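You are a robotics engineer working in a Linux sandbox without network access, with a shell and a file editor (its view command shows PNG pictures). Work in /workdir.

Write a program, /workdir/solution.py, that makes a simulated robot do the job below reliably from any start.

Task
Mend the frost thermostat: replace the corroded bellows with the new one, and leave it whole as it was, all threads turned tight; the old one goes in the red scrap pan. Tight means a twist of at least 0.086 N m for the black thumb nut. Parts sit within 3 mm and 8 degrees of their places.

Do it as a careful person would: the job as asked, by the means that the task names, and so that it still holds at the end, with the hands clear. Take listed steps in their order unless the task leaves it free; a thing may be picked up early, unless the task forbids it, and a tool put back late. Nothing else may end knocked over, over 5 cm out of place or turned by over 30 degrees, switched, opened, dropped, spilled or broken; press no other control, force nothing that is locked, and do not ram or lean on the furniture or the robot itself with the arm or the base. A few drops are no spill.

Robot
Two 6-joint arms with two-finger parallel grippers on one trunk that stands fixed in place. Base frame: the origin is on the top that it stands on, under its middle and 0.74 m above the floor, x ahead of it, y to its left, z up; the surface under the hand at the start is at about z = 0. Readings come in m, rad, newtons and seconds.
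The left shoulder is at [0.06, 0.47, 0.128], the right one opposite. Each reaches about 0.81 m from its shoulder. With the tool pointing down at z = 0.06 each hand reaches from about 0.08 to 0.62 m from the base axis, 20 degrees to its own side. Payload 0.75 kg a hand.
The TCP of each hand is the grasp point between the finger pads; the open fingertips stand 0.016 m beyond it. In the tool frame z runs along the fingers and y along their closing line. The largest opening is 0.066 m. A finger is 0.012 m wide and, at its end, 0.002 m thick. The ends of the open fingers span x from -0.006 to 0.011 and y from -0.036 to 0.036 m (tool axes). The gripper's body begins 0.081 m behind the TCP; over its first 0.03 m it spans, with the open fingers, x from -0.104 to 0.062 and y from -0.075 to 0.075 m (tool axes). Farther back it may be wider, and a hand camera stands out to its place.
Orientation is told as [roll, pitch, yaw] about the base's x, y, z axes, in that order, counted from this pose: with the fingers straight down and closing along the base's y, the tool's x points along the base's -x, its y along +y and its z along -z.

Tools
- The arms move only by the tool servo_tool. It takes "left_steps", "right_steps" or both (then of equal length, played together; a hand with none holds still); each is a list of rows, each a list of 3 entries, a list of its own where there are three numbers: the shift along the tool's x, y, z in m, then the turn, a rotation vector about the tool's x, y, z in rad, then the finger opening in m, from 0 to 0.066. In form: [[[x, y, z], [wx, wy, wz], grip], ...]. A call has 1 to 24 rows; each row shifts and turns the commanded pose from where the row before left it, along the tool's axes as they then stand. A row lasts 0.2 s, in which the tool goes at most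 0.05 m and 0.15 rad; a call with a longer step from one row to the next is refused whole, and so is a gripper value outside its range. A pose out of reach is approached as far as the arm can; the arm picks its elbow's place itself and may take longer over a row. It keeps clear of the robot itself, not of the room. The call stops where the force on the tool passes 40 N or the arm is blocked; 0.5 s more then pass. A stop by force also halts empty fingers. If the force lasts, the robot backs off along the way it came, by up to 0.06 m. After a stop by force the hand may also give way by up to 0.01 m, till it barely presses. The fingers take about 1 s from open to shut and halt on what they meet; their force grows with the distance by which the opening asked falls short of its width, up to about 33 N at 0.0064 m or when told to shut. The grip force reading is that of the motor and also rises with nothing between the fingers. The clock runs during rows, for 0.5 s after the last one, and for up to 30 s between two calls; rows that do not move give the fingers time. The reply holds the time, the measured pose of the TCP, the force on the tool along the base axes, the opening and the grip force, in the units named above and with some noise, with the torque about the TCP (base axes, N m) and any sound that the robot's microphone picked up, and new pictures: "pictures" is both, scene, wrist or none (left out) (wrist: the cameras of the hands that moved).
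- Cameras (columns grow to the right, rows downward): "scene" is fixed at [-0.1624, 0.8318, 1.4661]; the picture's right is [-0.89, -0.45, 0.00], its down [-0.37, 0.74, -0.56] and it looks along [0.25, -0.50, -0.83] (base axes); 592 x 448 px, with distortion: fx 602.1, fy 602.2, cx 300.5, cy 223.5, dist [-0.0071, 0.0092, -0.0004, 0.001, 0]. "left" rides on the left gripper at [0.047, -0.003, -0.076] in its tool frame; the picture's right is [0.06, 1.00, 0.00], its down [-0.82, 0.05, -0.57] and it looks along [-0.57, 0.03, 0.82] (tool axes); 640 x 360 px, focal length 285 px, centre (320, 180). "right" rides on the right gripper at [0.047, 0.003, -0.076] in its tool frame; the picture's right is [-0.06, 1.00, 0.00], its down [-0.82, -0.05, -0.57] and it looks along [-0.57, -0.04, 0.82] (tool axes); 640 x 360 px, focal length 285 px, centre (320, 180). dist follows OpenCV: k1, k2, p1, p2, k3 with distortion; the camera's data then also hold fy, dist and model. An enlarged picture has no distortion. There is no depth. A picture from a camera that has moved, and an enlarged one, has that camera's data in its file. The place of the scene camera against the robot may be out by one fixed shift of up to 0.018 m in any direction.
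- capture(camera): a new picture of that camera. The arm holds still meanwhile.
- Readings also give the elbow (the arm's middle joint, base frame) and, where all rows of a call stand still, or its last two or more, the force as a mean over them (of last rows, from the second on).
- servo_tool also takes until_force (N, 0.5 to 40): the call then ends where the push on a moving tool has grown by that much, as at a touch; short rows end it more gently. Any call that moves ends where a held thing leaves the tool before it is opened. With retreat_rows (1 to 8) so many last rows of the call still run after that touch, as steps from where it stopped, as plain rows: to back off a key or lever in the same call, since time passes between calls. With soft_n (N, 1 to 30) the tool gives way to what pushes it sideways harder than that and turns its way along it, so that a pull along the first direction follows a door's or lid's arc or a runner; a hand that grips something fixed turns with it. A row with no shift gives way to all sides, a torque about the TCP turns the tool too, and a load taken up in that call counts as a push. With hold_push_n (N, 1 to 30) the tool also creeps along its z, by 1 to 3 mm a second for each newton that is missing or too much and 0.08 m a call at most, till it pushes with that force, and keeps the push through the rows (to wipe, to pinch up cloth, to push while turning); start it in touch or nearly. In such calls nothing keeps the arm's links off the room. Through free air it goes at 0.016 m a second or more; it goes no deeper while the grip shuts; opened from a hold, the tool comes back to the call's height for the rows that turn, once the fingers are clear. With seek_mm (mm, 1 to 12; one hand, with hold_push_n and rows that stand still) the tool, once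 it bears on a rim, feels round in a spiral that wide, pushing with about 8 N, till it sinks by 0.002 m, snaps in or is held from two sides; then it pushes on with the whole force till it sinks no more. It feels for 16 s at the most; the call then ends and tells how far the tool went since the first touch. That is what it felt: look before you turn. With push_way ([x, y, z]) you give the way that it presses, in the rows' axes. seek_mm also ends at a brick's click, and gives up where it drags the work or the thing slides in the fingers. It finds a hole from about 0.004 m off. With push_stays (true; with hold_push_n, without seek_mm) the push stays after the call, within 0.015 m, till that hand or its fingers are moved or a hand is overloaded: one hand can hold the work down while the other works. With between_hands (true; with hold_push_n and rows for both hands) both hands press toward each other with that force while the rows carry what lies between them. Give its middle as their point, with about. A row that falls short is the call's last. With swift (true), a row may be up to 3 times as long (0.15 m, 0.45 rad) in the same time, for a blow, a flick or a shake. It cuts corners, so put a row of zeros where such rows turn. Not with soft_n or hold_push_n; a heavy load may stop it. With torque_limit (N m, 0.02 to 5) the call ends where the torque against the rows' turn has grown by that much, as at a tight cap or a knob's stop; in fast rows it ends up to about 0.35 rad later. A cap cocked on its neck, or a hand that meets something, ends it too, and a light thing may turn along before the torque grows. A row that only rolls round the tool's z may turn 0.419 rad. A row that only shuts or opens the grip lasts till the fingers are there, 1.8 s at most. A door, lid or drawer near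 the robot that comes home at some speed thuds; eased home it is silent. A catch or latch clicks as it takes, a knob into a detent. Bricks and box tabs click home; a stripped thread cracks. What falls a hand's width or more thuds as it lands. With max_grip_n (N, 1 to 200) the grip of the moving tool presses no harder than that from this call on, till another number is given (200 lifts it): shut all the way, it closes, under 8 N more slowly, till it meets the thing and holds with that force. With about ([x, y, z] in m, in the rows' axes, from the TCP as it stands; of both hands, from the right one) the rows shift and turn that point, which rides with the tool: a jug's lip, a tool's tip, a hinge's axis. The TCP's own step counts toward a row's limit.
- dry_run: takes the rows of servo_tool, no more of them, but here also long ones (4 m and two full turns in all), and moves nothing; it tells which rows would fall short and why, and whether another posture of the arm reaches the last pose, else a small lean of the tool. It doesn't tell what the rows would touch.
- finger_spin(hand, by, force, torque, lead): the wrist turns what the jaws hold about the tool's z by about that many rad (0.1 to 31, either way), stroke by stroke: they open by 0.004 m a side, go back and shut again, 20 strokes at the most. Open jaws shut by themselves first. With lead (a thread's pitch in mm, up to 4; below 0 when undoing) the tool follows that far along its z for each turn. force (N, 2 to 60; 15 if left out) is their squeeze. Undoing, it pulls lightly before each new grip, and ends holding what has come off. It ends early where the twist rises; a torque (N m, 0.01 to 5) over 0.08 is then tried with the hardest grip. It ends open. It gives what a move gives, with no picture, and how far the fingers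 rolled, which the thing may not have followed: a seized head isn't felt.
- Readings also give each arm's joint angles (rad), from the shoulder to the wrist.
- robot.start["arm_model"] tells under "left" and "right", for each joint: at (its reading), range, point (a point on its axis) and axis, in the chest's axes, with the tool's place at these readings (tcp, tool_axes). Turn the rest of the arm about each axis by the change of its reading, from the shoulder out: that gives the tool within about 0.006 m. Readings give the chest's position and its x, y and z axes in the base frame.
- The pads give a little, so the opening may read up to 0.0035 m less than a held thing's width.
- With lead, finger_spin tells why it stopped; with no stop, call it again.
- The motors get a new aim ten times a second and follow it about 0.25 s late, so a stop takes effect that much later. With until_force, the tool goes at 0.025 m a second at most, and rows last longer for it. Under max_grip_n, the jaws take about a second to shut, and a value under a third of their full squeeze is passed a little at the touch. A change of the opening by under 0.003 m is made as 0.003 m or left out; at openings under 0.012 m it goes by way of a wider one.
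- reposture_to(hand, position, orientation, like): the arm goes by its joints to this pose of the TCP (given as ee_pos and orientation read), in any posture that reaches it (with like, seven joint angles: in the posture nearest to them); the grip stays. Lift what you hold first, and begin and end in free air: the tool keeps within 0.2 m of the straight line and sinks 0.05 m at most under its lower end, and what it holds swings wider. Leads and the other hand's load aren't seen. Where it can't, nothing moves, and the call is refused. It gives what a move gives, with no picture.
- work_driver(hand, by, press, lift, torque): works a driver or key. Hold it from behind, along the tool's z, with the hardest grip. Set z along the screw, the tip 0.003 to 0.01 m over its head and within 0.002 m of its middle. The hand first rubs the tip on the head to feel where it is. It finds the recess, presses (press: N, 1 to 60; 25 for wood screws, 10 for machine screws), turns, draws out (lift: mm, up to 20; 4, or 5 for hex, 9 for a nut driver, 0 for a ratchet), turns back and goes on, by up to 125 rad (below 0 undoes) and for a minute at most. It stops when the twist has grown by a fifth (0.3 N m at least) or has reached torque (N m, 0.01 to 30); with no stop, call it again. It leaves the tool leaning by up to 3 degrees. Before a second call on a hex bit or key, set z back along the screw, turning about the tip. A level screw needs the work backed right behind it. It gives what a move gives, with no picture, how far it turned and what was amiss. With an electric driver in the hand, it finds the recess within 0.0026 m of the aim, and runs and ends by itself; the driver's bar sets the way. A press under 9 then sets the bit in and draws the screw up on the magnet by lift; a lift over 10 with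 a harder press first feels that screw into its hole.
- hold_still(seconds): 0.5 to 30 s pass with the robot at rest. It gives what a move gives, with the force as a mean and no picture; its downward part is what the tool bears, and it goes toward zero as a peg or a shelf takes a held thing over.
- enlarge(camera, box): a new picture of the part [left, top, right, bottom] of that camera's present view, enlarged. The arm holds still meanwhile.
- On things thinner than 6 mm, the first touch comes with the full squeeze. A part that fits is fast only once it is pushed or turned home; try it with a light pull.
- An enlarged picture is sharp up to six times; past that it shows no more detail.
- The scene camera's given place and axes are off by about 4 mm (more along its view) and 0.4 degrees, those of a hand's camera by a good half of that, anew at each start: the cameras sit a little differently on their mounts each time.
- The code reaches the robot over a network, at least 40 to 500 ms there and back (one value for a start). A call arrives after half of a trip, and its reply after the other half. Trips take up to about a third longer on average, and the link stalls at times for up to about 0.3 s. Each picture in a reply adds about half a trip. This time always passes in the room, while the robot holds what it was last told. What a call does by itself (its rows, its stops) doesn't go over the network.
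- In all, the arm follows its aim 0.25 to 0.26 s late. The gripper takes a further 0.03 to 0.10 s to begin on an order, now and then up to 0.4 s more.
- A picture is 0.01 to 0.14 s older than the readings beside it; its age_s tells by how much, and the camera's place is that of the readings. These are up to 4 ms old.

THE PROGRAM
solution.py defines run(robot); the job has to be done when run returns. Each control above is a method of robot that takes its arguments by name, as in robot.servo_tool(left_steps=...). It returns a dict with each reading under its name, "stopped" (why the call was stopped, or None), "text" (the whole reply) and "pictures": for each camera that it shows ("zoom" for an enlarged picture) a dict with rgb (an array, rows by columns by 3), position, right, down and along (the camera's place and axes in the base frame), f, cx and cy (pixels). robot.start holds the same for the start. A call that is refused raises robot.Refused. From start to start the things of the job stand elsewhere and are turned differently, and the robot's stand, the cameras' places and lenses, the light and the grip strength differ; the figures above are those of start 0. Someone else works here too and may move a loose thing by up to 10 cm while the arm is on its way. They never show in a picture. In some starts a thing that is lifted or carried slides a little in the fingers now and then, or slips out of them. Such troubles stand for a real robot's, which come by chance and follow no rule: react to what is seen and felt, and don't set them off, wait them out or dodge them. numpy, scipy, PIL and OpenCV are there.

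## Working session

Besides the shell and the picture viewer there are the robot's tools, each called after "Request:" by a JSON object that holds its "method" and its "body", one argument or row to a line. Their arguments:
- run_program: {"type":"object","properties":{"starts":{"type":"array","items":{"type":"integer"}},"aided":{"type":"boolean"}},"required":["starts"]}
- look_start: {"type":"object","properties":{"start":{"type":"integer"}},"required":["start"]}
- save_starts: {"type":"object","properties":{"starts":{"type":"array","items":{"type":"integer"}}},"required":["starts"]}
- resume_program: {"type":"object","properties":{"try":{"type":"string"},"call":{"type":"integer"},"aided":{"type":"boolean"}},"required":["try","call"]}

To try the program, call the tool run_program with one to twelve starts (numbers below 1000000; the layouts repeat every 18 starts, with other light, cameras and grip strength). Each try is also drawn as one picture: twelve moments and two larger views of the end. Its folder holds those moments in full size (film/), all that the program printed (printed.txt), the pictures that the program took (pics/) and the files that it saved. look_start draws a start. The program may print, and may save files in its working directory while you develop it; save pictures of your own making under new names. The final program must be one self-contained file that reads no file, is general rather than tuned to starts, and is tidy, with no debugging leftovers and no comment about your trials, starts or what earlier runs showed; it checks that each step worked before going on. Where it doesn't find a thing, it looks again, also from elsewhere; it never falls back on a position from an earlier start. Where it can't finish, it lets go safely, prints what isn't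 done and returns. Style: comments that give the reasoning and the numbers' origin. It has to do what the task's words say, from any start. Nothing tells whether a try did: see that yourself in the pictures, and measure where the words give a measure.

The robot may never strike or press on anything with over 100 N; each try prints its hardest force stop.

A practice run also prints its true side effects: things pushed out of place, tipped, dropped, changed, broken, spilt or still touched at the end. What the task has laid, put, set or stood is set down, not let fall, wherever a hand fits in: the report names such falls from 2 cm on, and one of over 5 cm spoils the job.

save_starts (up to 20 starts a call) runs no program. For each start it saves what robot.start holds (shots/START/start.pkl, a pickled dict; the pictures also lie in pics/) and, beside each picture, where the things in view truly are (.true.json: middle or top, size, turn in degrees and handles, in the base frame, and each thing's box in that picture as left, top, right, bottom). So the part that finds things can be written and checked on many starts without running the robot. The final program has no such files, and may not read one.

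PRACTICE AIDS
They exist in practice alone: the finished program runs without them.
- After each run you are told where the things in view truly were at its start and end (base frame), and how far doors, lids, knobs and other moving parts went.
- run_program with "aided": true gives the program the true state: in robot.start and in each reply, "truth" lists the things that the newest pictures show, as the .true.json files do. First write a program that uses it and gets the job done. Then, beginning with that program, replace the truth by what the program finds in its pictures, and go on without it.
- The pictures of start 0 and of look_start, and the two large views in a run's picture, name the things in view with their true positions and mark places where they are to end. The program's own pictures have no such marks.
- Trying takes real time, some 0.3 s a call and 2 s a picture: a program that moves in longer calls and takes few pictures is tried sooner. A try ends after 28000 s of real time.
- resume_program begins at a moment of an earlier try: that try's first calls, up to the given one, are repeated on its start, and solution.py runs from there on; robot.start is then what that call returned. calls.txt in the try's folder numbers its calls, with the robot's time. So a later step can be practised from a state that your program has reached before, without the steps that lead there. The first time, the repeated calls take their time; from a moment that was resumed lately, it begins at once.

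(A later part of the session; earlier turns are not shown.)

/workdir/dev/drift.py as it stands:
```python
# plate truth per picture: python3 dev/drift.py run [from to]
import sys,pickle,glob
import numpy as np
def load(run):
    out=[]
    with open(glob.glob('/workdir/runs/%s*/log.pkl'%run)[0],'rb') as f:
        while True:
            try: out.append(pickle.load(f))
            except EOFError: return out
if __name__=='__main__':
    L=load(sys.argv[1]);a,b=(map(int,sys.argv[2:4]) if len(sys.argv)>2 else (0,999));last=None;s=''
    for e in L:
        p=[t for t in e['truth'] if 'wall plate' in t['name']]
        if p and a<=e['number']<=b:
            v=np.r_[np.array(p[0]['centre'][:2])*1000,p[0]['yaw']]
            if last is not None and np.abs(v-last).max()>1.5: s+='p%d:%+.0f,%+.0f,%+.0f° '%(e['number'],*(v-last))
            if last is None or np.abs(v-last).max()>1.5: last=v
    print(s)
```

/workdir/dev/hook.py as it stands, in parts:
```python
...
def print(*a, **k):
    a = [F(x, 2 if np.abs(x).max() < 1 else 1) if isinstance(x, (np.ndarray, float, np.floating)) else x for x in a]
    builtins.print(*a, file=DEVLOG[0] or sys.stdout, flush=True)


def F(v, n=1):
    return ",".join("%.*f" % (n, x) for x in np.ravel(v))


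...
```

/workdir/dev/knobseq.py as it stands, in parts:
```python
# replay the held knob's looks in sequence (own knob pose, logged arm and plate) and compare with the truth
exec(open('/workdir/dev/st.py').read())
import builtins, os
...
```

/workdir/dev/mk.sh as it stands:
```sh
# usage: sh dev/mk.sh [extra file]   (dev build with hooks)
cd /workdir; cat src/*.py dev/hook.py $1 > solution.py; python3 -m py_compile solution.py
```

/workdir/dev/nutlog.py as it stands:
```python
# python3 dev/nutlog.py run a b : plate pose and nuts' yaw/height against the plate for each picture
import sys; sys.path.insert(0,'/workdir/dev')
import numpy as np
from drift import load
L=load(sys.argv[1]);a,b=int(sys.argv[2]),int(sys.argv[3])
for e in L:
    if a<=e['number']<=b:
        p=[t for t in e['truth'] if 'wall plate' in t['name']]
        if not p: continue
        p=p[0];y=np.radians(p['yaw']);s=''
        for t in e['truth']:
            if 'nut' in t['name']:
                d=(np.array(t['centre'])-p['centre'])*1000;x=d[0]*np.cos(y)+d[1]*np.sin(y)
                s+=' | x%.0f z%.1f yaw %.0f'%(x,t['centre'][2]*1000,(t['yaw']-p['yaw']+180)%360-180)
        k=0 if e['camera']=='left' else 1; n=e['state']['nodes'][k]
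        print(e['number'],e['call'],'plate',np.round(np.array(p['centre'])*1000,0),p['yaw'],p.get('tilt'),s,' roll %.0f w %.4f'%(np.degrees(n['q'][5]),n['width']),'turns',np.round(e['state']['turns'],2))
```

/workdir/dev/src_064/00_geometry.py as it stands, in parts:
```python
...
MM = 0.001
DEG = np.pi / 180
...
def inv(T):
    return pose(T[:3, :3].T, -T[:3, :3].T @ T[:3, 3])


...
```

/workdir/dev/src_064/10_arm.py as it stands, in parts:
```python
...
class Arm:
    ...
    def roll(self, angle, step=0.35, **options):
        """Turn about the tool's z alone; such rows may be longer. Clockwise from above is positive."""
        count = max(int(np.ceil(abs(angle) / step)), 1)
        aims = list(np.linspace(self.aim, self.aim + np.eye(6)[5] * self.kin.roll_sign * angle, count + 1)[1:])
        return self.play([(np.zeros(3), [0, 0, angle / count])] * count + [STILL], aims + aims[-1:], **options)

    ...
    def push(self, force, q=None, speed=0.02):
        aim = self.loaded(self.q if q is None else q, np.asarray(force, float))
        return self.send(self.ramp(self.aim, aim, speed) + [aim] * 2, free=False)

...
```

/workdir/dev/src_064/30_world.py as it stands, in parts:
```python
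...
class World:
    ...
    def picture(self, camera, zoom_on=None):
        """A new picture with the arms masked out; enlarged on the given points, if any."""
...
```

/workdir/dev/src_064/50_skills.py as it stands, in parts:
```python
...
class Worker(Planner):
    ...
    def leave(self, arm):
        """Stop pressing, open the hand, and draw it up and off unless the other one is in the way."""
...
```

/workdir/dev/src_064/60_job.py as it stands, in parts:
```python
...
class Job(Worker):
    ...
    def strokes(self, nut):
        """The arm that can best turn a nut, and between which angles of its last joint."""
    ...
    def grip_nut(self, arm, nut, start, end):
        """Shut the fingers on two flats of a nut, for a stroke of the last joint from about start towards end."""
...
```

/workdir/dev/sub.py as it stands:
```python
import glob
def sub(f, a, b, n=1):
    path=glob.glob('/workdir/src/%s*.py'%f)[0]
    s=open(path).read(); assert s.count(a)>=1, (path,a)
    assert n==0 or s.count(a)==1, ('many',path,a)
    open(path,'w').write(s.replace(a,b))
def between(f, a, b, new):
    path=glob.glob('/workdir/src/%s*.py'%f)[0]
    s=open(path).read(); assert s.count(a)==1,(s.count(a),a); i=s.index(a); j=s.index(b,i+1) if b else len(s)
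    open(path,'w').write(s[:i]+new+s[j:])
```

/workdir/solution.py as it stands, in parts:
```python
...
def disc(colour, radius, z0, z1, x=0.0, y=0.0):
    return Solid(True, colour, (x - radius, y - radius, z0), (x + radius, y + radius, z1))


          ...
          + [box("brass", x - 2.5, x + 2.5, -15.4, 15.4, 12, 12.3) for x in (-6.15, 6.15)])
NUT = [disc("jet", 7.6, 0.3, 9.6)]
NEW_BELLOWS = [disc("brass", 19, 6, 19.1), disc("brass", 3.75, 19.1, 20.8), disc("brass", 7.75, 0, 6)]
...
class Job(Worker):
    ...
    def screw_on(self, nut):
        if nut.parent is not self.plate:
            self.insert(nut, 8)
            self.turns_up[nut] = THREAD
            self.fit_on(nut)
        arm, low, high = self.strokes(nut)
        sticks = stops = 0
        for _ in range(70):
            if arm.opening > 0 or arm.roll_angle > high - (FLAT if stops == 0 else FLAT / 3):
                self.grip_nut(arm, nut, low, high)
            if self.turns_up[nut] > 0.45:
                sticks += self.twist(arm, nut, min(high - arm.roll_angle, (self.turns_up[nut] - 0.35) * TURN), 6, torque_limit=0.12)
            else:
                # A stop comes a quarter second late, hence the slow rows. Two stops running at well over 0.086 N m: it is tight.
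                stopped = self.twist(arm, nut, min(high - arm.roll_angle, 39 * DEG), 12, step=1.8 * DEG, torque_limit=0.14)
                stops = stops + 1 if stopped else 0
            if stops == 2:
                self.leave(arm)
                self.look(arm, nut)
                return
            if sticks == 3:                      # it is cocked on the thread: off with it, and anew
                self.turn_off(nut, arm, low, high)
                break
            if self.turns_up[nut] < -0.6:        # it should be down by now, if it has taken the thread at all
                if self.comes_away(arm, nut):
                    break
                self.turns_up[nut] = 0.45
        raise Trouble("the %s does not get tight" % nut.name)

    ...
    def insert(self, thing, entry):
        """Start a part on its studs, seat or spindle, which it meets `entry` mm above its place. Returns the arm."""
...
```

```bash
cd /workdir; for r in runs/063_start* runs/064_start*; do awk '/^STEP/{s=$2} /^   press /{a[s]=a[s] " " $2 ":" $3 ($0~/snap/?"*":"")} END{print FILENAME, "|", a[14], "|", a[15]}' $r/dev.txt | cut -c9-220; done; awk '/^STEP 4/,/^STEP 17/' runs/064_start309/dev.txt | grep -v "rank\|hover\|shut" | cut -c1-150 | head -70;  python3 dev/nutlog.py 064_start309 25 60
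```

```text
_start206/dev.txt |  6:0.86 11:0.72 16:0.45 21:0.05 26:-0.54* |  6:-1.6 11:-1.7 16:-2.8*
_start207/dev.txt |  6:1.4 11:1.2 16:1.0 21:0.93 26:-0.17* |  6:-0.51 11:-1.5*
_start208/dev.txt |  6:1.9 11:1.8 16:1.6 21:0.70* |  6:-0.17 11:-0.27 16:-0.27 21:-1.4*
_start209/dev.txt |  6:1.3 11:1.1 16:0.10* |  6:0.38 11:0.19 16:0.09 21:-0.00 26:-0.71*
_start210/dev.txt |  6:1.5 11:0.24* |  6:-0.05 11:-0.16 16:-1.2*
_start212/dev.txt |  |  6:-0.61 11:-0.89 16:-1.8*
_start215/dev.txt |  | 
_start218/dev.txt |  6:0.29 11:0.18 16:0.09 21:-0.19 26:-0.59* |  6:-1.0 11:-1.0 16:-1.1 21:-1.1 26:-1.9*
_start306/dev.txt |  6:1.4 11:0.65* |  6:-0.70 11:-1.1 16:-1.6 21:-3.0*
_start307/dev.txt |  6:1.6 11:0.29* |  6:0.22 11:-0.34 16:-1.4*
_start309/dev.txt |  | 
_start311/dev.txt |  6:4.6 11:2.6 16:2.5 21:2.3 26:2.2 31:-1.5* |  6:-0.35 11:-0.42 16:-0.62 21:-1.0*
_start312/dev.txt |  6:1.9 11:1.7 16:1.6 21:0.91* |  6:0.02 11:0.02 16:-0.09 21:-0.18 26:-0.78*
_start317/dev.txt |  6:1.3 11:1.1 16:0.11* |  6:-0.08 11:-0.18 16:-0.76*
_start319/dev.txt |  6:1.4 11:1.2 16:1.0 21:0.34* |  6:0.53 11:-0.37 16:-0.98*
_start321/dev.txt |  |  6:-1.0 11:-1.5*
_start322/dev.txt |  6:0.54 11:0.47 16:-0.24* |  6:6.6 11:6.5 16:6.6 21:6.4 26:5.5 31:1.9 45:1.6
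_start323/dev.txt |  6:5.3 11:5.3 16:5.2 21:5.2 26:5.0 31:4.8 45:-2.3* |  6:-0.11 11:-0.34 16:-0.54 21:-1.7*
STEP 4 undo one nut real 465
  p25 c106 l thermo 0.96 n=363 d=-0.9,-2.0,-0.1 0.2 e 1,1,-0 0
  p26 c108 l thermo 0.98 n=378 d=0.0,0.0,0.3 0.1 e 1,1,-0 0
  p27 c110 l thermo 0.98 n=368 d=-0.2,0.1,-0.0 0.1 e 1,1,-0 0
  p28 c113 l thermo 0.92 n=273 d=0.2,-0.2,0.0 0.3 e 1,1,-0 0
  p29 c123 l thermo FAIL 0.15 n=440 d=-0.0,-0.0,0.0 0.0 e -6,-5,-0 -17
  p29 c123 l thermo FAIL 0.22 n=334 d=-0.0,-0.0,0.0 0.0 e -6,-5,-0 -17
   TROUBLE the thermostat is not where it was
  p31 c128 l thermo 0.92 n=451 d=-0.4,-0.1,-0.6 0.2 e 0,1,-0 -0
  p32 c130 l thermo 0.97 n=362 d=0.2,0.7,0.4 0.1 e 1,1,-0 -0
  p33 c133 l thermo 0.95 n=279 d=0.3,-0.7,0.2 0.2 e 0,1,-0 -0
   [142] servo_tool stopped in row 8 (left hand): the torque grew by the amount asked; the commanded pose is now the measured one | stopped in row 8 (
  p34 c143 l thermo FAIL 0.19 n=199 d=0.0,0.0,0.0 0.0 e 2,-45,-0 -97
  p34 c143 l thermo FAIL 0.09 n=188 d=0.0,0.0,0.0 0.0 e 2,-45,-0 -97
   TROUBLE the thermostat is not where it was
   [148] reposture_to None | 
   [150] reposture_to None | 
  p38 c154 s thermo 0.78 n=85 d=0.3,0.7,-0.1 0.4 e 5,-47,-0 -88
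  p39 c156 l thermo FAIL 0.22 n=365 d=0.0,-0.0,0.0 0.0 e 5,-47,-0 -88
  p39 c156 l thermo FAIL 0.23 n=359 d=0.0,-0.0,0.0 0.0 e 5,-47,-0 -88
   TROUBLE the thermostat is not where it was
   [160] reposture_to None | 
  p42 c163 r thermo 0.91 n=743 d=-0.3,-0.2,0.4 0.1 e 0,3,0 0
  p43 c166 l thermo 0.96 n=290 d=-1.6,-0.8,0.0 0.3 e -0,2,0 0
  p44 c168 l thermo 0.97 n=305 d=-0.1,-0.1,0.1 0.1 e -0,2,0 0
  p45 c170 l thermo 0.97 n=319 d=-0.1,-0.1,-0.0 0.1 e 0,2,0 0
  p46 c173 l thermo 0.97 n=430 d=0.2,-0.2,-0.7 0.1 e 0,2,0 0
   [180] servo_tool stopped in row 2 (left hand): the torque grew by the amount asked; the commanded pose is now the measured one | stopped in row 2 (
  p47 c181 l thermo FAIL 0.15 n=382 d=-0.0,0.0,-0.0 0.0 e -5,8,0 16
  p47 c181 l thermo 0.91 n=272 d=-1.0,-7.7,-0.5 15.7 e 1,2,0 1
   stroke 0.54 -3.4,6.9,-1.8 -0.23,-0.08,0.05 -0.2,0.1,20.0 0.0140 strayed 2.1,-6.6 -15.7
  p48 c185 l thermo FAIL 0.27 n=315 d=0.0,0.0,0.0 0.0 e 2,5,0 3
  p48 c185 l thermo 0.93 n=303 d=-2.5,-2.1,0.2 2.4 e 1,2,0 0
  p49 c193 l thermo 0.95 n=235 d=0.3,5.8,-0.2 8.6 e 1,2,0 1
   stroke 0.63 2.2,-6.2,20.5 -0.09,-0.18,-0.23 -1.1,0.1,17.0 0.0146 strayed 0.1,-8.2 8.6
  p50 c197 l thermo 0.92 n=404 d=-0.7,-0.7,-0.1 0.3 e 1,2,0 1
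   [204] servo_tool stopped in row 6 (left hand): the torque grew by the amount asked; the commanded pose is now the measured one | stopped in row 6 (
  p51 c205 l thermo FAIL 0.12 n=279 d=0.0,-0.0,-0.0 0.0 e 28,-11,0 -52
  p51 c205 l thermo FAIL 0.13 n=273 d=0.0,-0.0,-0.0 0.0 e 28,-11,0 -52
   TROUBLE the thermostat is not where it was
   [210] reposture_to None | 
  p57 c218 l thermo 0.83 n=346 d=0.6,0.2,0.2 0.1 e 1,2,0 0
  p58 c220 l thermo 0.97 n=452 d=0.3,0.5,0.0 0.3 e 1,3,0 0
  p59 c223 l thermo 0.95 n=385 d=-0.3,0.4,0.1 0.1 e 0,2,0 0
   [230] servo_tool stopped in row 4 (left hand): the torque grew by the amount asked; the commanded pose is now the measured one | stopped in row 4 (
  p60 c231 l thermo FAIL 0.42 n=392 d=-0.0,-0.0,-0.0 0.0 e 8,2,0 -14
  p60 c231 l thermo FAIL 0.45 n=394 d=-0.0,-0.0,-0.0 0.0 e 8,2,0 -14
   TROUBLE the thermostat is not where it was
  p62 c236 l thermo 0.95 n=649 d=-0.6,0.1,-0.5 0.2 e 0,3,-0 -0
   [237] reposture_to None | 
   [239] reposture_to None | 
  p63 c241 l thermo 0.95 n=362 d=-0.1,-0.2,0.3 0.2 e 1,3,-0 -0
  p64 c244 l thermo 0.98 n=282 d=0.2,-0.3,0.0 0.1 e 1,3,-0 -0
   [253] servo_tool stopped in row 4 (left hand): the torque grew by the amount asked; the commanded pose is now the measured one | stopped in row 4 (
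  p65 c254 l thermo FAIL 0.15 n=386 d=0.0,0.0,0.0 0.0 e 19,22,-0 -57
  p65 c254 l thermo FAIL 0.17 n=406 d=0.0,0.0,0.0 0.0 e 19,22,-0 -57
   TROUBLE the thermostat is not where it was
  p67 c259 l thermo 0.94 n=427 d=0.1,-0.1,0.1 0.0 e 0,3,0 -0
   [260] reposture_to None | 
  p68 c262 l thermo 0.97 n=339 d=0.1,0.5,-0.1 0.1 e 0,2,0 -0
  p69 c264 l thermo 0.94 n=280 d=-0.1,0.0,0.1 0.1 e 0,2,0 -0
  p70 c266 l thermo 0.96 n=320 d=0.2,0.0,0.1 0.1 e 0,2,0 -0
  p71 c269 l thermo 0.95 n=539 d=-0.2,-0.0,0.0 0.0 e 0,2,0 -0
   [278] servo_tool stopped in row 3 (left hand): the torque grew by the amount asked; the commanded pose is now the measured one | stopped in row 3 (
  p72 c279 l thermo 0.93 n=358 d=-0.5,-6.4,0.2 11.6 e 0,2,0 1
   stroke 1.22 -1.3,1.2,0.0 -0.06,0.19,0.05 1.3,0.1,18.6 0.0148 strayed -1.1,-0.4 -11.6
  p73 c283 l thermo 0.96 n=457 d=-2.1,0.7,-0.1 1.4 e -0,3,0 1
  p74 c291 l thermo FAIL 0.30 n=183 d=0.0,0.0,0.0 0.0 e 5,14,0 -20
  p74 c291 l thermo FAIL 0.44 n=231 d=0.0,0.0,0.0 0.0 e 5,14,0 -20
   TROUBLE the thermostat is not where it was
25 106 plate [317.   2.  25.] -63.0 0  | x-30 z46.0 yaw 0 | x46 z46.0 yaw 0  roll 22 w 0.0296 turns [0. 0.]
26 108 plate [317.   2.  25.] -63.0 0  | x-30 z46.0 yaw 0 | x46 z46.0 yaw 0  roll 21 w 0.0296 turns [0. 0.]
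27 110 plate [317.   2.  25.] -63.0 0  | x-30 z46.0 yaw 0 | x46 z46.0 yaw 0  roll 22 w 0.0296 turns [0. 0.]
28 113 plate [317.   2.  25.] -63.0 0  | x-30 z46.0 yaw 0 | x46 z46.0 yaw 0  roll -158 w 0.0296 turns [0. 0.]
29 123 plate [324.   8.  24.] -46.0 0  | x-30 z46.0 yaw -63 | x46 z46.0 yaw -1  roll -114 w 0.0138 turns [0.12 0.  ]
30 127 plate [324.   2.  25.] -46.0 0  | x-30 z46.0 yaw -62 | x46 z46.0 yaw 0  roll -113 w 0.0289 turns [0.12 0.  ]
31 128 plate [324.   2.  25.] -46.0 0  | x-30 z46.0 yaw -62 | x46 z46.0 yaw 0  roll -113 w 0.0289 turns [0.12 0.  ]
32 130 plate [324.   2.  25.] -46.0 0  | x-30 z46.0 yaw -62 | x46 z46.0 yaw 0  roll 39 w 0.0289 turns [0.12 0.  ]
33 133 plate [324.   2.  25.] -46.0 0  | x-30 z46.0 yaw -62 | x46 z46.0 yaw 0  roll -142 w 0.0289 turns [0.12 0.  ]
34 143 plate [322.  48.  25.] 51.0 0  | x-29 z46.0 yaw -61 | x46 z46.0 yaw 0  roll -15 w 0.0138 turns [0.48 0.  ]
35 147 plate [323.  48.  25.] 51.0 0  | x-30 z46.0 yaw -62 | x46 z46.0 yaw 0  roll -15 w 0.0289 turns [0.48 0.  ]
36 152 plate [323.  48.  25.] 51.0 0  | x-30 z46.0 yaw -62 | x46 z46.0 yaw 0  roll 1 w 0.0658 turns [0.48 0.  ]
37 153 plate [323.  48.  25.] 51.0 0  | x-30 z46.0 yaw -62 | x46 z46.0 yaw 0  roll -40 w 0.0660 turns [0.48 0.  ]
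38 154 plate [323.  48.  25.] 51.0 0  | x-30 z46.0 yaw -62 | x46 z46.0 yaw 0  roll -40 w 0.0660 turns [0.48 0.  ]
39 156 plate [323.  48.  25.] 51.0 0  | x-30 z46.0 yaw -62 | x46 z46.0 yaw 0  roll 48 w 0.0289 turns [0.48 0.  ]
40 158 plate [323.  48.  25.] 51.0 0  | x-30 z46.0 yaw -62 | x46 z46.0 yaw 0  roll 48 w 0.0289 turns [0.48 0.  ]
41 162 plate [323.  48.  25.] 51.0 0  | x-30 z46.0 yaw -62 | x46 z46.0 yaw 0  roll -1 w 0.0660 turns [0.48 0.  ]
42 163 plate [323.  48.  25.] 51.0 0  | x-30 z46.0 yaw -62 | x46 z46.0 yaw 0  roll -1 w 0.0660 turns [0.48 0.  ]
43 166 plate [323.  48.  25.] 51.0 0  | x-30 z46.0 yaw -62 | x46 z46.0 yaw 0  roll 45 w 0.0289 turns [0.48 0.  ]
44 168 plate [323.  48.  25.] 51.0 0  | x-30 z46.0 yaw -62 | x46 z46.0 yaw 0  roll 46 w 0.0289 turns [0.48 0.  ]
45 170 plate [323.  48.  25.] 51.0 0  | x-30 z46.0 yaw -62 | x46 z46.0 yaw 0  roll 46 w 0.0289 turns [0.48 0.  ]
46 173 plate [323.  48.  25.] 51.0 0  | x-30 z46.0 yaw -62 | x46 z46.0 yaw 0  roll -135 w 0.0289 turns [0.48 0.  ]
47 181 plate [328.  42.  25.] 35.0 0  | x-29 z46.0 yaw -61 | x47 z46.0 yaw 0  roll -128 w 0.0140 turns [0.49 0.  ]
48 185 plate [327.  39.  25.] 33.0 0  | x-30 z46.0 yaw -62 | x46 z46.0 yaw 0  roll -128 w 0.0250 turns [0.54 0.  ]
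49 193 plate [324.  44.  24.] 41.0 0  | x-30 z46.0 yaw -46 | x47 z46.0 yaw 0  roll -86 w 0.0146 turns [0.66 0.  ]
50 197 plate [324.  43.  25.] 41.0 0  | x-30 z46.0 yaw -46 | x47 z46.0 yaw 0  roll -131 w 0.0255 turns [0.63 0.  ]
51 205 plate [297.  56.  25.] 94.0 0  | x-30 z46.0 yaw -46 | x46 z46.0 yaw 0  roll -45 w 0.0140 turns [0.88 0.  ]
52 209 plate [297.  56.  25.] 94.0 0  | x-30 z46.0 yaw -46 | x46 z46.0 yaw 0  roll -46 w 0.0289 turns [0.88 0.  ]
53 212 plate [297.  56.  25.] 94.0 0  | x-30 z46.0 yaw -46 | x46 z46.0 yaw 0  roll -1 w 0.0658 turns [0.88 0.  ]
54 213 plate [297.  56.  25.] 94.0 0  | x-30 z46.0 yaw -46 | x46 z46.0 yaw 0  roll -40 w 0.0660 turns [0.88 0.  ]
55 215 plate [297.  56.  25.] 94.0 0  | x-30 z46.0 yaw -46 | x46 z46.0 yaw 0  roll -10 w 0.0658 turns [0.88 0.  ]
56 217 plate [297.  56.  25.] 94.0 0  | x-30 z46.0 yaw -46 | x46 z46.0 yaw 0  roll -11 w 0.0658 turns [0.88 0.  ]
57 218 plate [297.  56.  25.] 94.0 0  | x-30 z46.0 yaw -46 | x46 z46.0 yaw 0  roll -11 w 0.0658 turns [0.88 0.  ]
58 220 plate [297.  56.  25.] 94.0 0  | x-30 z46.0 yaw -46 | x46 z46.0 yaw 0  roll 56 w 0.0289 turns [0.88 0.  ]
59 223 plate [297.  56.  25.] 94.0 0  | x-30 z46.0 yaw -46 | x46 z46.0 yaw 0  roll -123 w 0.0289 turns [0.88 0.  ]
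60 231 plate [289.  56.  25.] 108.0 0  | x-30 z46.0 yaw -46 | x46 z46.0 yaw 0  roll -75 w 0.0138 turns [1.01 0.  ]
```

```bash
cd /workdir; grep "stroke\|STEP" runs/065_start309/dev.txt | cut -c1-120 | head -24; for r in runs/063_start* runs/064_start*; do awk '/^STEP/{s=$2;n=0} /^   stroke/{if((s==4||s==5)&&n<2)a[s]=a[s] " [" $2 " F" $3 " T" $4 " " $NF "]"; n++} END{print FILENAME, "|", a[4], "|", a[5]}' $r/dev.txt | sed -e 's/F[-0-9.]*,[-0-9.]*,/F/g' -e 's/T[-0-9.]*,[-0-9.]*,/T/g' | cut -c15-220; done
```

```text
206/dev.txt |  [0.12 F15.1 T-0.06 0.43] [0.92 F9.9 T-0.10 0.48] |  [0.12 F22.8 T-0.03 1.6] [0.95 F6.5 T-0.05 0.71]
207/dev.txt |  [0.12 F22.3 T-0.03 0.08] [1.03 F13.9 T-0.01 0.75] |  [0.12 F21.0 T0.01 0.05] [1.02 F10.2 T-0.02 0.08]
208/dev.txt |  [0.12 F16.9 T-0.01 0.23] [1.02 F11.9 T-0.01 0.33] |  [0.12 F18.4 T0.00 0.64] [0.97 F8.2 T-0.06 0.11]
209/dev.txt |  [0.12 F22.0 T-0.09 1.3] [0.99 F12.8 T-0.02 0.25] |  [0.12 F20.8 T-0.09 0.12] [0.99 F13.6 T-0.03 0.03]
210/dev.txt |  [0.12 F17.0 T-0.06 0.01] [1.02 F9.7 T-0.06 -0.26] |  [0.12 F18.8 T-0.04 0.03] [1.02 F13.5 T-0.04 1.0]
212/dev.txt |  [0.12 F21.9 T-0.04 0.48] [0.91 F11.1 T-0.06 0.04] |  [0.12 F16.9 T-0.08 0.21] [1.01 F11.6 T0.02 -0.14]
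215/dev.txt |  [0.12 F16.2 T-0.11 0.08] [1.01 F13.2 T-0.04 0.12] |  [0.12 F19.4 T-0.04 -0.26] [0.24 F9.0 T-0.09 -0.48]
218/dev.txt |  [0.12 F21.2 T-0.03 0.10] [1.01 F10.7 T-0.06 1.2] |  [0.12 F19.0 T-0.04 -0.13] [1.01 F14.5 T-0.08 0.26]
306/dev.txt |  [0.12 F21.7 T0.02 0.47] [0.74 F9.1 T-0.03 -0.84] |  [0.12 F18.1 T-0.07 1.6] [0.93 F13.0 T0.01 -0.15]
307/dev.txt |  [0.13 F19.5 T0.00 -0.39] [0.97 F13.1 T-0.09 1.1] |  [0.13 F18.0 T0.01 -0.32] [0.94 F16.9 T-0.08 0.29]
309/dev.txt |  [0.54 F-1.8 T0.05 -15.7] [0.63 F20.5 T-0.23 8.6] | 
311/dev.txt |  [0.12 F18.4 T-0.06 -0.31] [0.98 F8.7 T-0.06 0.11] |  [0.13 F18.9 T-0.03 -0.69] [0.93 F15.1 T0.00 0.55]
312/dev.txt |  [0.12 F19.8 T-0.07 -0.22] [0.96 F10.6 T-0.11 -0.01] |  [0.12 F16.7 T-0.05 0.76] [1.03 F11.9 T0.00 0.50]
317/dev.txt |  [0.12 F15.2 T0.00 0.31] [0.98 F12.3 T-0.05 0.08] |  [0.13 F19.1 T0.01 -0.47] [0.98 F10.6 T-0.08 0.13]
319/dev.txt |  [0.12 F20.5 T-0.05 -0.09] [1.02 F13.0 T-0.07 -0.69] |  [0.12 F22.4 T-0.09 -0.33] [1.01 F13.0 T-0.12 -0.37]
321/dev.txt |  [0.12 F16.4 T-0.07 0.29] [0.93 F10.8 T-0.02 -0.04] |  [0.12 F20.0 T-0.08 2.5] [0.93 F14.6 T-0.11 0.04]
322/dev.txt |  [0.12 F17.3 T-0.08 -0.05] [0.92 F17.9 T-0.11 -0.31] |  [0.13 F19.1 T-0.06 -0.38] [1.02 F10.0 T-0.05 -0.51]
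323/dev.txt |  [0.12 F20.2 T-0.04 0.34] [1.01 F10.5 T-0.12 -0.32] |  [0.12 F20.4 T-0.09 -0.18] [0.79 F8.9 T-0.05 1.4]
```

```bash
cd /workdir; ls runs/065_start309 | head; cut -c1-170 runs/065_start309/dev.txt | head -40; cat dev/r2.py | head -40; awk '/^STEP 4/,/^STEP 17/' runs/064_start309/dev.txt | grep "shut\|hover" | head; sed -n '104,124p' runs/064_start309/calls.txt | cut -c1-200
```

```text
calls.txt
dev.txt
film
film.png
log.pkl
pics
printed.txt
solution.py
start.pkl
state_4.pkl
MARK 4 call 104 t 228.3
  p1 c107 l thermo 0.97 n=376 d=-1.0,-2.3,0.1 0.3 e 1,1,-0 0
   hover 1.6,4.2,9.6 -0.34,0.00,0.45 -0.4,-1.2,-0.6,-0.0,0.5,-0.1
  p2 c109 l thermo 0.98 n=376 d=0.2,0.3,0.3 0.1 e 1,1,0 0
   hover -0.8,-3.4,6.2 -0.99,-0.58,-0.13 -0.2,-1.6,-0.7,-0.1,0.2,0.0
  p3 c111 l thermo 0.97 n=366 d=-0.3,-0.1,-0.2 0.1 e 1,1,0 0
   hover -1.0,1.2,1.6 0.01,0.07,-0.09 -0.2,-1.7,-0.5,0.0,0.3,-0.1
   [114] reposture_to None | 
  p4 c116 l thermo 0.96 n=266 d=-0.0,-0.4,-0.2 0.2 e 1,1,0 0
   hover 0.8,-0.8,1.3 -0.91,-0.15,-0.26 -0.1,-1.7,-0.0,0.1,-0.3,-0.4
   shut thumb nut 0.0138
gripped plate 317,2,25 -63.0 nuts [(0.0, 46), (0.0, 46)]
0 roll 140 F -0.7,-0.6,23.7 T 0.04,-0.07,-0.10 w 0.0138 plate 317,2,24 -63.0 nuts [(15.0, 46), (0.0, 46)] -0.0,0.2,19.8
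1 roll 119 F -3.2,3.5,22.3 T -0.12,-0.07,-0.05 w 0.0138 plate 317,3,24 -63.0 nuts [(37.0, 46), (0.0, 46)] -0.1,0.3,19.4
2 roll 99 F -2.2,2.6,22.6 T -0.21,-0.24,-0.06 w 0.0138 plate 317,3,24 -63.0 nuts [(58.0, 46), (0.0, 46)] -0.2,0.5,19.0
3 roll 79 F -2.8,3.3,21.9 T -0.21,-0.22,-0.08 w 0.0138 plate 317,3,24 -63.0 nuts [(78.0, 46), (0.0, 46)] -0.3,0.5,18.8
4 roll 59 F -1.9,3.0,22.0 T -0.23,-0.21,-0.04 w 0.0138 plate 317,3,24 -63.0 nuts [(98.0, 46), (0.0, 46)] -0.6,0.6,18.7
5 roll 40 F -2.0,2.8,22.7 T -0.12,-0.26,-0.07 w 0.0138 plate 317,3,24 -63.0 nuts [(118.0, 46), (0.0, 46)] -0.7,0.7,18.5
6 roll 20 F -2.2,2.1,21.6 T -0.20,-0.22,-0.08 w 0.0138 plate 317,3,24 -63.0 nuts [(138.0, 46), (0.0, 46)] -0.7,0.5,17.7
7 roll -1 F -5.9,9.5,19.3 T -0.29,-0.21,-0.08 w 0.0138 plate 317,3,24 -63.0 nuts [(158.0, 46), (0.0, 46)] -0.9,0.4,17.5
8 roll -21 F 1.1,-2.2,25.1 T 0.22,0.13,-0.08 w 0.0138 plate 317,3,24 -63.0 nuts [(179.0, 46), (0.0, 46)] -1.0,0.2,17.3
9 roll -40 F 1.3,-3.5,25.2 T 0.26,0.08,-0.09 w 0.0138 plate 317,3,24 -63.0 nuts [(-162.0, 46), (0.0, 46)] -1.1,0.5,17.3
10 roll -61 F -0.8,0.4,24.4 T -0.19,0.15,-0.01 w 0.0138 plate 317,3,24 -63.0 nuts [(-141.0, 46), (0.0, 46)] -1.1,0.3,17.3
11 roll -81 F 3.8,-7.1,26.9 T 0.05,0.27,-0.04 w 0.0138 plate 317,3,24 -63.0 nuts [(-121.0, 46), (0.0, 46)] -1.0,0.2,17.3
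12 roll -101 F 4.3,-6.8,27.5 T 0.05,0.20,0.00 w 0.0138 plate 317,3,24 -63.0 nuts [(-101.0, 46), (0.0, 46)] -0.9,0.2,17.3
13 roll -120 F 1.0,-2.4,25.6 T 0.16,-0.06,-0.05 w 0.0138 plate 317,3,24 -63.0 nuts [(-82.0, 46), (0.0, 46)] -0.9,0.2,17.3
     rank thermostat 1.09 0.93 b0.10 t0 320,2,-0 | 0.38 0.27 b0.08 t0 322,-1,-0 3
     rank thermostat 1.09 0.93 b0.10 t0 320,2,-0 | 0.91 0.77 b0.08 t0 328,-12,-0 2
     rank thermostat 1.38 0.93 b0.10 t0 320,2,-0 | 1.17 0.74 b0.08 t0 328,-12,-0 2
  p21 c155 l thermo 0.93 n=496 d=-0.1,-0.2,-0.6 0.2 e 0,1,-0 0
  p22 c158 r thermo 0.92 n=291 d=-1.1,-0.1,0.8 0.3 e 0,1,-0 0
   hover -2.9,-5.9,10.4 0.36,-0.63,0.24 -0.0,-1.3,0.5,-0.2,-0.4,-0.3
  p23 c160 r thermo 0.91 n=307 d=0.1,0.0,0.1 0.1 e -0,1,-0 0
   hover -0.3,0.6,10.5 0.86,-0.47,-0.55 0.0,-2.0,0.4,-0.1,-0.1,0.2
   [162] reposture_to None | 
  p24 c164 r thermo 0.94 n=301 d=-0.0,-0.0,-0.0 0.0 e -0,1,-0 0
   hover 0.5,-0.0,5.2 0.52,-0.12,-0.06 -0.2,-1.6,0.3,0.1,-0.1,0.0
  p25 c167 r thermo 0.94 n=194 d=-0.6,0.2,-0.1 0.2 e -0,1,-0 0
   hover 0.1,4.2,4.5 0.52,-0.60,0.41 0.2,-1.5,-1.1,-0.3,0.1,0.1
  p26 c169 r thermo 0.93 n=226 d=-0.0,0.1,0.1 0.1 e -0,1,-0 0
DROP_STARTS = {119: (3, 4, 6, 7), 122: (10, 12, 13)}
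   hover 1.3,3.9,8.6 -0.33,-0.43,0.09 -0.2,-1.3,-0.2,-0.3,0.1,-0.2
   hover -1.1,-3.2,7.2 -0.85,-0.50,0.11 -0.0,-1.7,-0.4,-0.3,-0.0,0.1
   hover -0.0,-0.1,3.0 -0.23,0.02,0.15 -0.1,-1.7,-0.5,-0.2,0.1,0.1
   hover -1.3,-1.2,0.2 -0.30,-0.10,-0.33 0.3,-1.8,-0.4,-0.2,-0.4,0.2
   shut thumb nut 0.0138
   hover -0.7,-1.4,-1.8 0.18,0.22,-0.49 0.2,-1.5,-0.6,-0.1,0.2,-0.4
   hover 2.0,2.0,-0.5 0.01,0.00,0.58 -0.1,-1.8,-0.1,-0.1,-0.5,0.1
   shut thumb nut 0.0148
   hover -6.0,-2.7,9.7 -0.56,-0.35,0.01 -0.1,-1.5,0.1,-0.0,0.2,-0.0
   hover 0.7,-2.0,6.6 -1.0,-0.5,0.2 -0.1,-1.8,-0.0,0.0,0.1,-0.0
104 232.6 s servo_tool
105 236.8 s servo_tool
106 236.9 s capture
107 238.4 s servo_tool
108 238.5 s capture
109 239.8 s servo_tool
110 239.9 s capture
111 245.3 s servo_tool
112 246.9 s servo_tool
113 246.9 s capture
114 248.6 s servo_tool
115 250.2 s servo_tool
116 253.0 s servo_tool
117 254.6 s servo_tool
118 256.2 s servo_tool
119 257.8 s servo_tool
120 259.2 s servo_tool
121 261.4 s servo_tool
122 262.8 s servo_tool
123 262.8 s capture
124 265.1 s hold_still
```

```bash
cd /workdir; cat dev/mkstate.py; cat dev/nt.py; tail -32 runs/065_start309/solution.py; python3 - <<'E'
import sys; sys.path.insert(0,'/workdir/dev')
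from sub import *
sub('25','NUT = [disc("jet", 7.6, 0.3, 9.6)]','NUT = [disc("jet", 7.4, 0.3, 9.6, blur=0.3)]')
sub('60','self.insert(nut, 8)','self.insert(nut, 8.5)')
E
```

```text
# python3 dev/mkstate.py run picture_number... -> state_pN.pkl from the picture log
import pickle,sys,glob
d=glob.glob('/workdir/runs/%s*'%sys.argv[1])[0]
f=open(d+'/log.pkl','rb')
while True:
    try: e=pickle.load(f)
    except EOFError: break
    if str(e['number']) in sys.argv[2:]:
        pickle.dump(dict(e['state'],call=e['call']),open(d+'/state_p%d.pkl'%e['number'],'wb'))
        print(e['number'],'call',e['call'],[t for t in e['truth'] if 'nut' in t['name'] or 'plate' in t['name']])
def nt(job, arm, tag):
    job.robot.capture(camera=arm.name)
    try:
        n = min([t for t in job.robot.truth if "nut" in t["name"]], key=lambda t: norm(np.array(t["centre"][:2]) - arm.T[:2, 3])); p = [t for t in job.robot.truth if "plate" in t["name"]][0]
    except Exception:
        print("  ", tag, "not seen"); return
    print("  ", tag, "c%d" % job.robot.n, "nut", n["centre"], "rel %.0f" % ((n["yaw"] - p["yaw"]) % 360), n["tilt"], "plate", p["centre"], p["yaw"], p["tilt"], "tz %.2f" % arm.torque[2], "F", arm.force, "w %.4f" % arm.width)
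def lift(job, arm, mm=5):
    arm.push([0, 0, 0]); start = arm.T
    arm.settle(raised(start, mm), 1, 3, free=False); nt(job, arm, "lift"); arm.settle(start, 1, 3, free=False)
def rel(job, thing, home, tag):
    D = inv(job.plate.T @ home) @ thing.T
    arm = thing.parent
    print("  ", tag, "c%d" % job.robot.n, D[:3, 3] / MM, rotvec(D[:3, :3]) / DEG, "F", arm.force)
    return D
def scan(job, arm, thing, home, entry, offs, deep=6):
    for x, y, w in offs:
        goal = lambda: job.plate.T @ home @ shift(x, y) @ flat(0, 0, w * DEG)
        arm.settle(raised(goal() @ inv(thing.local), entry + 4), 0.6, 4)
        job.look(arm, job.plate)
        arm.settle(raised(goal() @ inv(thing.local), entry + 3), 0.35, 4)
        A = inv(job.plate.T @ home) @ thing.T
        arm.stride(arm.angles_for(raised(goal() @ inv(thing.local), entry - deep)), speed=0.025, free=False)
        B = inv(job.plate.T @ home) @ thing.T
        print("SCAN", (x, y, w), "from", A[:2, 3] / MM, "%.1f" % (yaw_of(A) / DEG), "to", B[:3, 3] / MM, "%.1f" % (yaw_of(B) / DEG), "F", arm.force)
        arm.stride(arm.angles_for(raised(thing.T @ inv(thing.local), entry + 4 - B[2, 3] / MM)), speed=0.025, free=False)
def scan2(job, arm, thing, home, entry, offs, deep=5):
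    for x, y, w in offs:
        goal = lambda: job.plate.T @ home @ shift(x, y) @ flat(0, 0, w * DEG)
        arm.come_down(raised(goal() @ inv(thing.local), entry + 3), 0.4)
        A = inv(job.plate.T @ home) @ thing.T
        arm.go_on(A[2, 3] / MM - entry + deep)
        B = inv(job.plate.T @ home) @ thing.T
        print("SCAN", (x, y, w), "from", A[:3, 3] / MM, "%.1f" % (yaw_of(A) / DEG), "to", B[:3, 3] / MM, "%.1f" % (yaw_of(B) / DEG), "F", arm.force)
        arm.stride(arm.angles_for(raised(thing.T @ inv(thing.local), entry + 7 - B[2, 3] / MM)), speed=0.025, free=False)
        job.look(arm, job.plate)
        extra(job)
    except Exception:
        print(traceback.format_exc()); builtins.print("EXC", traceback.format_exc().strip().split("\n")[-1])
    print("END calls", job.robot.n, "pictures", _COUNT[0], "real %.0f" % (time.time() - t0))


RESUME, FIRST, LAST = None, 0, 99


def extra(job):
    pass
RESUME, FIRST, LAST = ("064_start309", 4), 4, 4


def rel(job):
    T = job.robot.truth
    p = [t for t in T if 'wall plate' in t['name']][0]
    return 'plate %s %s nuts %s' % (F(np.array(p['centre']) * 1000, 0), p['yaw'], [((t['yaw'] - p['yaw'] + 180) % 360 - 180, round(t['centre'][2] * 1000)) for t in T if 'nut' in t['name']])


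def extra(job):
    for nut in job.nuts:
        arm, low, high = job.strokes(nut)
        job.grip_nut(arm, nut, high, low)
        job.picture(arm.camera); print("gripped", rel(job))
        arm.push([0, 0, -24])
        for k in range(14):
            arm.roll(-20 * DEG, step=5 * DEG)
            job.picture(arm.camera)
            print(k, "roll %.0f" % (arm.roll_angle / DEG), "F", arm.force, "T", arm.torque, "w %.4f" % arm.width, rel(job), (inv(nut.T) @ arm.T)[:3, 3] / MM)
        job.leave(arm)
        job.find_again(job.plate)
```

```bash
cd /workdir; python3 dev/mkstate.py 064_start309 33 | cut -c1-60; cat > /tmp/x.py <<'E'
RESUME, FIRST, LAST = ("064_start309", "p33"), 4, 4


def rel(job):
    T = job.robot.truth
    p = [t for t in T if 'wall plate' in t['name']][0]
    return 'plate %s %s nuts %s' % (F(np.array(p['centre']) * 1000, 0), p['yaw'], [((t['yaw'] - p['yaw'] + 180) % 360 - 180, round(t['centre'][2] * 1000), t['tilt']) for t in T if 'nut' in t['name']]) + str([(t['centre'], t['yaw'], t['tilt']) for t in T if 'bridge' in t['name']])


def extra(job):
    nut = job.nuts[0]
    job.picture(job.arms[0].camera); print("start", rel(job))
    arm, low, high = job.strokes(nut)
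    job.grip_nut(arm, nut, high, low)
    job.picture(arm.camera); print("gripped", rel(job))
    for press, turns in ((6, [-8] * 2), (25, [-8] * 8), (25, [8] * 3), (25, [-12] * 10)):
        arm.push([0, 0, -press])
        for k in turns:
            arm.roll(k * DEG, step=4 * DEG)
            job.picture(arm.camera)
            print(press, k, "roll %.0f" % (arm.roll_angle / DEG), "F", arm.force, "T", arm.torque, "w %.4f" % arm.width, rel(job), (inv(nut.T) @ arm.T)[:3, 3] / MM)
    job.leave(arm)
E
sh dev/mk.sh /tmp/x.py
```

```text
33 call 133 [{'name': 'thermostat wall plate', 'centre': [0.
```

Request:
{"method": "resume_program", "body": {
  "try": "064_start309",
  "call": 133,
  "aided": true
}}

```text
start 309: the program ran to its end; ended at 352 s after 65 calls; force stops 0; side effects: none; picture: runs/066_start309/film.png
truly, at the start (base frame, m): thermostat wall plate middle [0.317, 0.005, 0.025], turned -64.0 degrees; new bellows middle [0.353, 0.205, 0.015], turned -57.0 degrees; vented cover middle [0.317, 0.005, 0.034], turned -64.0 degrees; temperature knob middle [0.321, -0.002, 0.067], turned -64.0 degrees; red scrap pan top [0.29, -0.32, 0.004], turned -90.0 degrees; spares tray middle [0.353, 0.205, 0.012], turned -57.0 degrees; leaflet middle [0.643, 0.056, 0.133], turned -91.0 degrees; scrap pan middle [0.29, -0.32, 0.015], turned -90.0 degrees
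truly, at the end (base frame, m): thermostat wall plate middle [0.322, -0.003, 0.025], turned -44.0 degrees; new bellows middle [0.353, 0.205, 0.015], turned -57.0 degrees; switch bridge middle [0.328, -0.008, 0.051], turned -44.0 degrees; black thumb nut middle [0.301, 0.018, 0.046], turned 39.0 degrees; black thumb nut middle [0.355, -0.035, 0.046], turned -44.0 degrees; vented cover middle [0.239, -0.043, 0.024], turned -61.0 degrees; temperature knob middle [0.388, 0.05, 0.01], turned -153.0 degrees; corroded bellows middle [0.328, -0.009, 0.022], turned -44.0 degrees; red scrap pan top [0.29, -0.32, 0.004], turned -90.0 degrees; spares tray middle [0.353, 0.205, 0.012], turned -57.0 degrees; leaflet middle [0.643, 0.056, 0.133], turned -91.0 degrees; scrap pan middle [0.29, -0.32, 0.015], turned -90.0 degrees
```

```bash
cd /workdir; cut -c1-230 runs/066_start309/dev.txt | grep -v hover
```

```text
MARK 4 call 134 t 285.2
start plate 324,2,25 -46.0 nuts [(-62.0, 46, 0), (0.0, 46, 0)][([0.33, -0.004, 0.05], -46.0, 0)]
  p2 c138 l thermo 0.97 n=360 d=0.1,-0.3,0.3 0.0 e 1,1,-0 -0
  p3 c141 l thermo 0.93 n=292 d=0.4,-0.1,0.1 0.2 e 1,1,-0 -0
   shut thumb nut 0.0148
gripped plate 324,2,25 -46.0 nuts [(-62.0, 46, 0), (-1.0, 46, 0)][([0.33, -0.003, 0.05], -46.0, 0)]
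6 -8 roll 134 F -4.7,10.1,6.5 T -0.36,-0.21,-0.17 w 0.0148 plate 324,3,25 -46.0 nuts [(-62.0, 46, 0), (0.0, 46, 0)][([0.33, -0.003, 0.05], -46.0, 0)] -0.4,0.5,19.0
6 -8 roll 126 F 3.9,-3.9,11.6 T 0.18,0.12,-0.11 w 0.0146 plate 324,3,25 -46.0 nuts [(-62.0, 46, 0), (0.0, 46, 0)][([0.33, -0.003, 0.05], -46.0, 0)] -0.4,0.5,18.5
25 -8 roll 118 F -4.6,7.6,26.6 T -0.28,-0.13,-0.17 w 0.0143 plate 324,3,24 -46.0 nuts [(-62.0, 46, 0), (0.0, 46, 0)][([0.33, -0.003, 0.05], -46.0, 0)] -1.1,-0.1,16.8
25 -8 roll 111 F -2.2,4.2,25.5 T -0.42,-0.07,-0.22 w 0.0140 plate 324,3,24 -46.0 nuts [(-59.0, 46, 0), (0.0, 46, 0)][([0.33, -0.003, 0.05], -46.0, 0)] -1.5,-0.5,16.8
25 -8 roll 103 F -1.5,1.1,28.5 T -0.08,0.06,-0.31 w 0.0140 plate 324,3,24 -46.0 nuts [(-52.0, 46, 0), (0.0, 46, 0)][([0.33, -0.003, 0.05], -46.0, 0)] -1.5,-0.7,16.7
25 -8 roll 94 F -1.0,2.7,27.4 T -0.16,0.09,-0.22 w 0.0140 plate 324,3,24 -45.0 nuts [(-45.0, 46, 0), (-1.0, 46, 0)][([0.33, -0.003, 0.05], -46.0, 0)] -1.4,-0.9,16.7
25 -8 roll 86 F -1.9,3.2,27.6 T -0.15,-0.01,-0.17 w 0.0140 plate 324,3,24 -45.0 nuts [(-37.0, 46, 0), (-1.0, 46, 0)][([0.33, -0.003, 0.05], -45.0, 0)] -1.4,-1.0,16.7
25 -8 roll 79 F 0.3,-0.3,29.6 T 0.13,-0.08,-0.21 w 0.0140 plate 324,3,24 -45.0 nuts [(-29.0, 46, 0), (-1.0, 46, 0)][([0.33, -0.003, 0.05], -45.0, 0)] -1.2,-1.1,16.8
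25 -8 roll 70 F 3.7,-7.5,33.7 T 0.22,-0.04,-0.20 w 0.0140 plate 324,3,24 -45.0 nuts [(-21.0, 46, 0), (-1.0, 46, 0)][([0.33, -0.003, 0.05], -45.0, 0)] -1.0,-1.4,16.7
25 -8 roll 62 F -3.7,8.1,23.8 T -0.34,-0.31,-0.18 w 0.0138 plate 324,3,24 -45.0 nuts [(-13.0, 46, 0), (-1.0, 46, 0)][([0.33, -0.003, 0.05], -45.0, 0)] -0.9,-1.5,16.9
25 8 roll 69 F -3.7,7.8,29.1 T -0.26,-0.43,0.14 w 0.0138 plate 324,3,24 -45.0 nuts [(-20.0, 46, 0), (-1.0, 46, 0)][([0.33, -0.003, 0.05], -45.0, 0)] -1.1,-1.5,16.8
25 8 roll 77 F 2.8,-5.5,34.9 T 0.13,0.01,0.24 w 0.0138 plate 324,2,24 -45.0 nuts [(-27.0, 46, 0), (-1.0, 46, 0)][([0.33, -0.003, 0.05], -45.0, 0)] -1.1,-1.4,16.7
25 8 roll 85 F 0.5,-0.4,33.3 T 0.26,-0.16,0.22 w 0.0138 plate 324,2,24 -45.0 nuts [(-35.0, 46, 0), (-1.0, 46, 0)][([0.33, -0.003, 0.05], -45.0, 0)] -1.2,-1.3,16.7
25 -12 roll 74 F 3.3,-5.1,35.1 T 0.16,0.03,-0.21 w 0.0140 plate 324,2,24 -45.0 nuts [(-25.0, 46, 0), (-1.0, 46, 0)][([0.33, -0.003, 0.05], -45.0, 0)] -1.0,-1.8,16.7
25 -12 roll 62 F 1.2,1.5,29.5 T -0.17,-0.08,-0.24 w 0.0140 plate 324,2,24 -45.0 nuts [(-13.0, 46, 0), (-1.0, 46, 0)][([0.33, -0.004, 0.05], -45.0, 0)] -0.7,-1.7,16.8
25 -12 roll 50 F -3.3,8.3,24.7 T -0.24,-0.24,-0.21 w 0.0140 plate 324,2,24 -45.0 nuts [(-1.0, 46, 0), (0.0, 46, 0)][([0.33, -0.003, 0.05], -45.0, 0)] -0.5,-1.7,16.8
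25 -12 roll 37 F -3.4,9.4,25.8 T -0.26,-0.12,-0.13 w 0.0140 plate 324,2,24 -45.0 nuts [(11.0, 46, 0), (0.0, 46, 0)][([0.33, -0.003, 0.05], -45.0, 0)] -0.3,-1.7,16.9
25 -12 roll 26 F 0.0,2.1,27.8 T -0.09,-0.10,-0.16 w 0.0140 plate 324,2,24 -45.0 nuts [(23.0, 46, 0), (0.0, 46, 0)][([0.33, -0.003, 0.05], -45.0, 0)] -0.2,-1.6,16.9
25 -12 roll 14 F 1.8,1.1,29.6 T -0.01,0.03,-0.17 w 0.0140 plate 324,2,24 -45.0 nuts [(35.0, 46, 0), (0.0, 46, 0)][([0.329, -0.003, 0.05], -45.0, 0)] -0.2,-1.6,16.8
25 -12 roll 2 F 0.9,1.8,29.7 T -0.07,0.12,-0.23 w 0.0138 plate 324,2,24 -45.0 nuts [(47.0, 46, 0), (0.0, 46, 0)][([0.329, -0.003, 0.05], -45.0, 0)] -0.0,-1.4,16.8
25 -12 roll -10 F 0.8,3.0,29.5 T -0.18,0.11,-0.18 w 0.0138 plate 324,2,24 -45.0 nuts [(60.0, 46, 0), (0.0, 46, 0)][([0.329, -0.003, 0.05], -45.0, 0)] 0.0,-1.2,16.8
25 -12 roll -23 F 0.8,3.0,29.7 T -0.18,-0.01,-0.16 w 0.0138 plate 324,2,24 -45.0 nuts [(72.0, 46, 0), (0.0, 46, 0)][([0.329, -0.003, 0.05], -45.0, 0)] 0.1,-1.1,16.9
25 -12 roll -34 F -3.0,10.8,26.3 T -0.44,-0.02,-0.22 w 0.0138 plate 323,2,24 -45.0 nuts [(84.0, 46, 0), (0.0, 46, 0)][([0.329, -0.003, 0.05], -45.0, 0)] 0.1,-0.9,16.9
END calls 198 pictures 27 real 206
```

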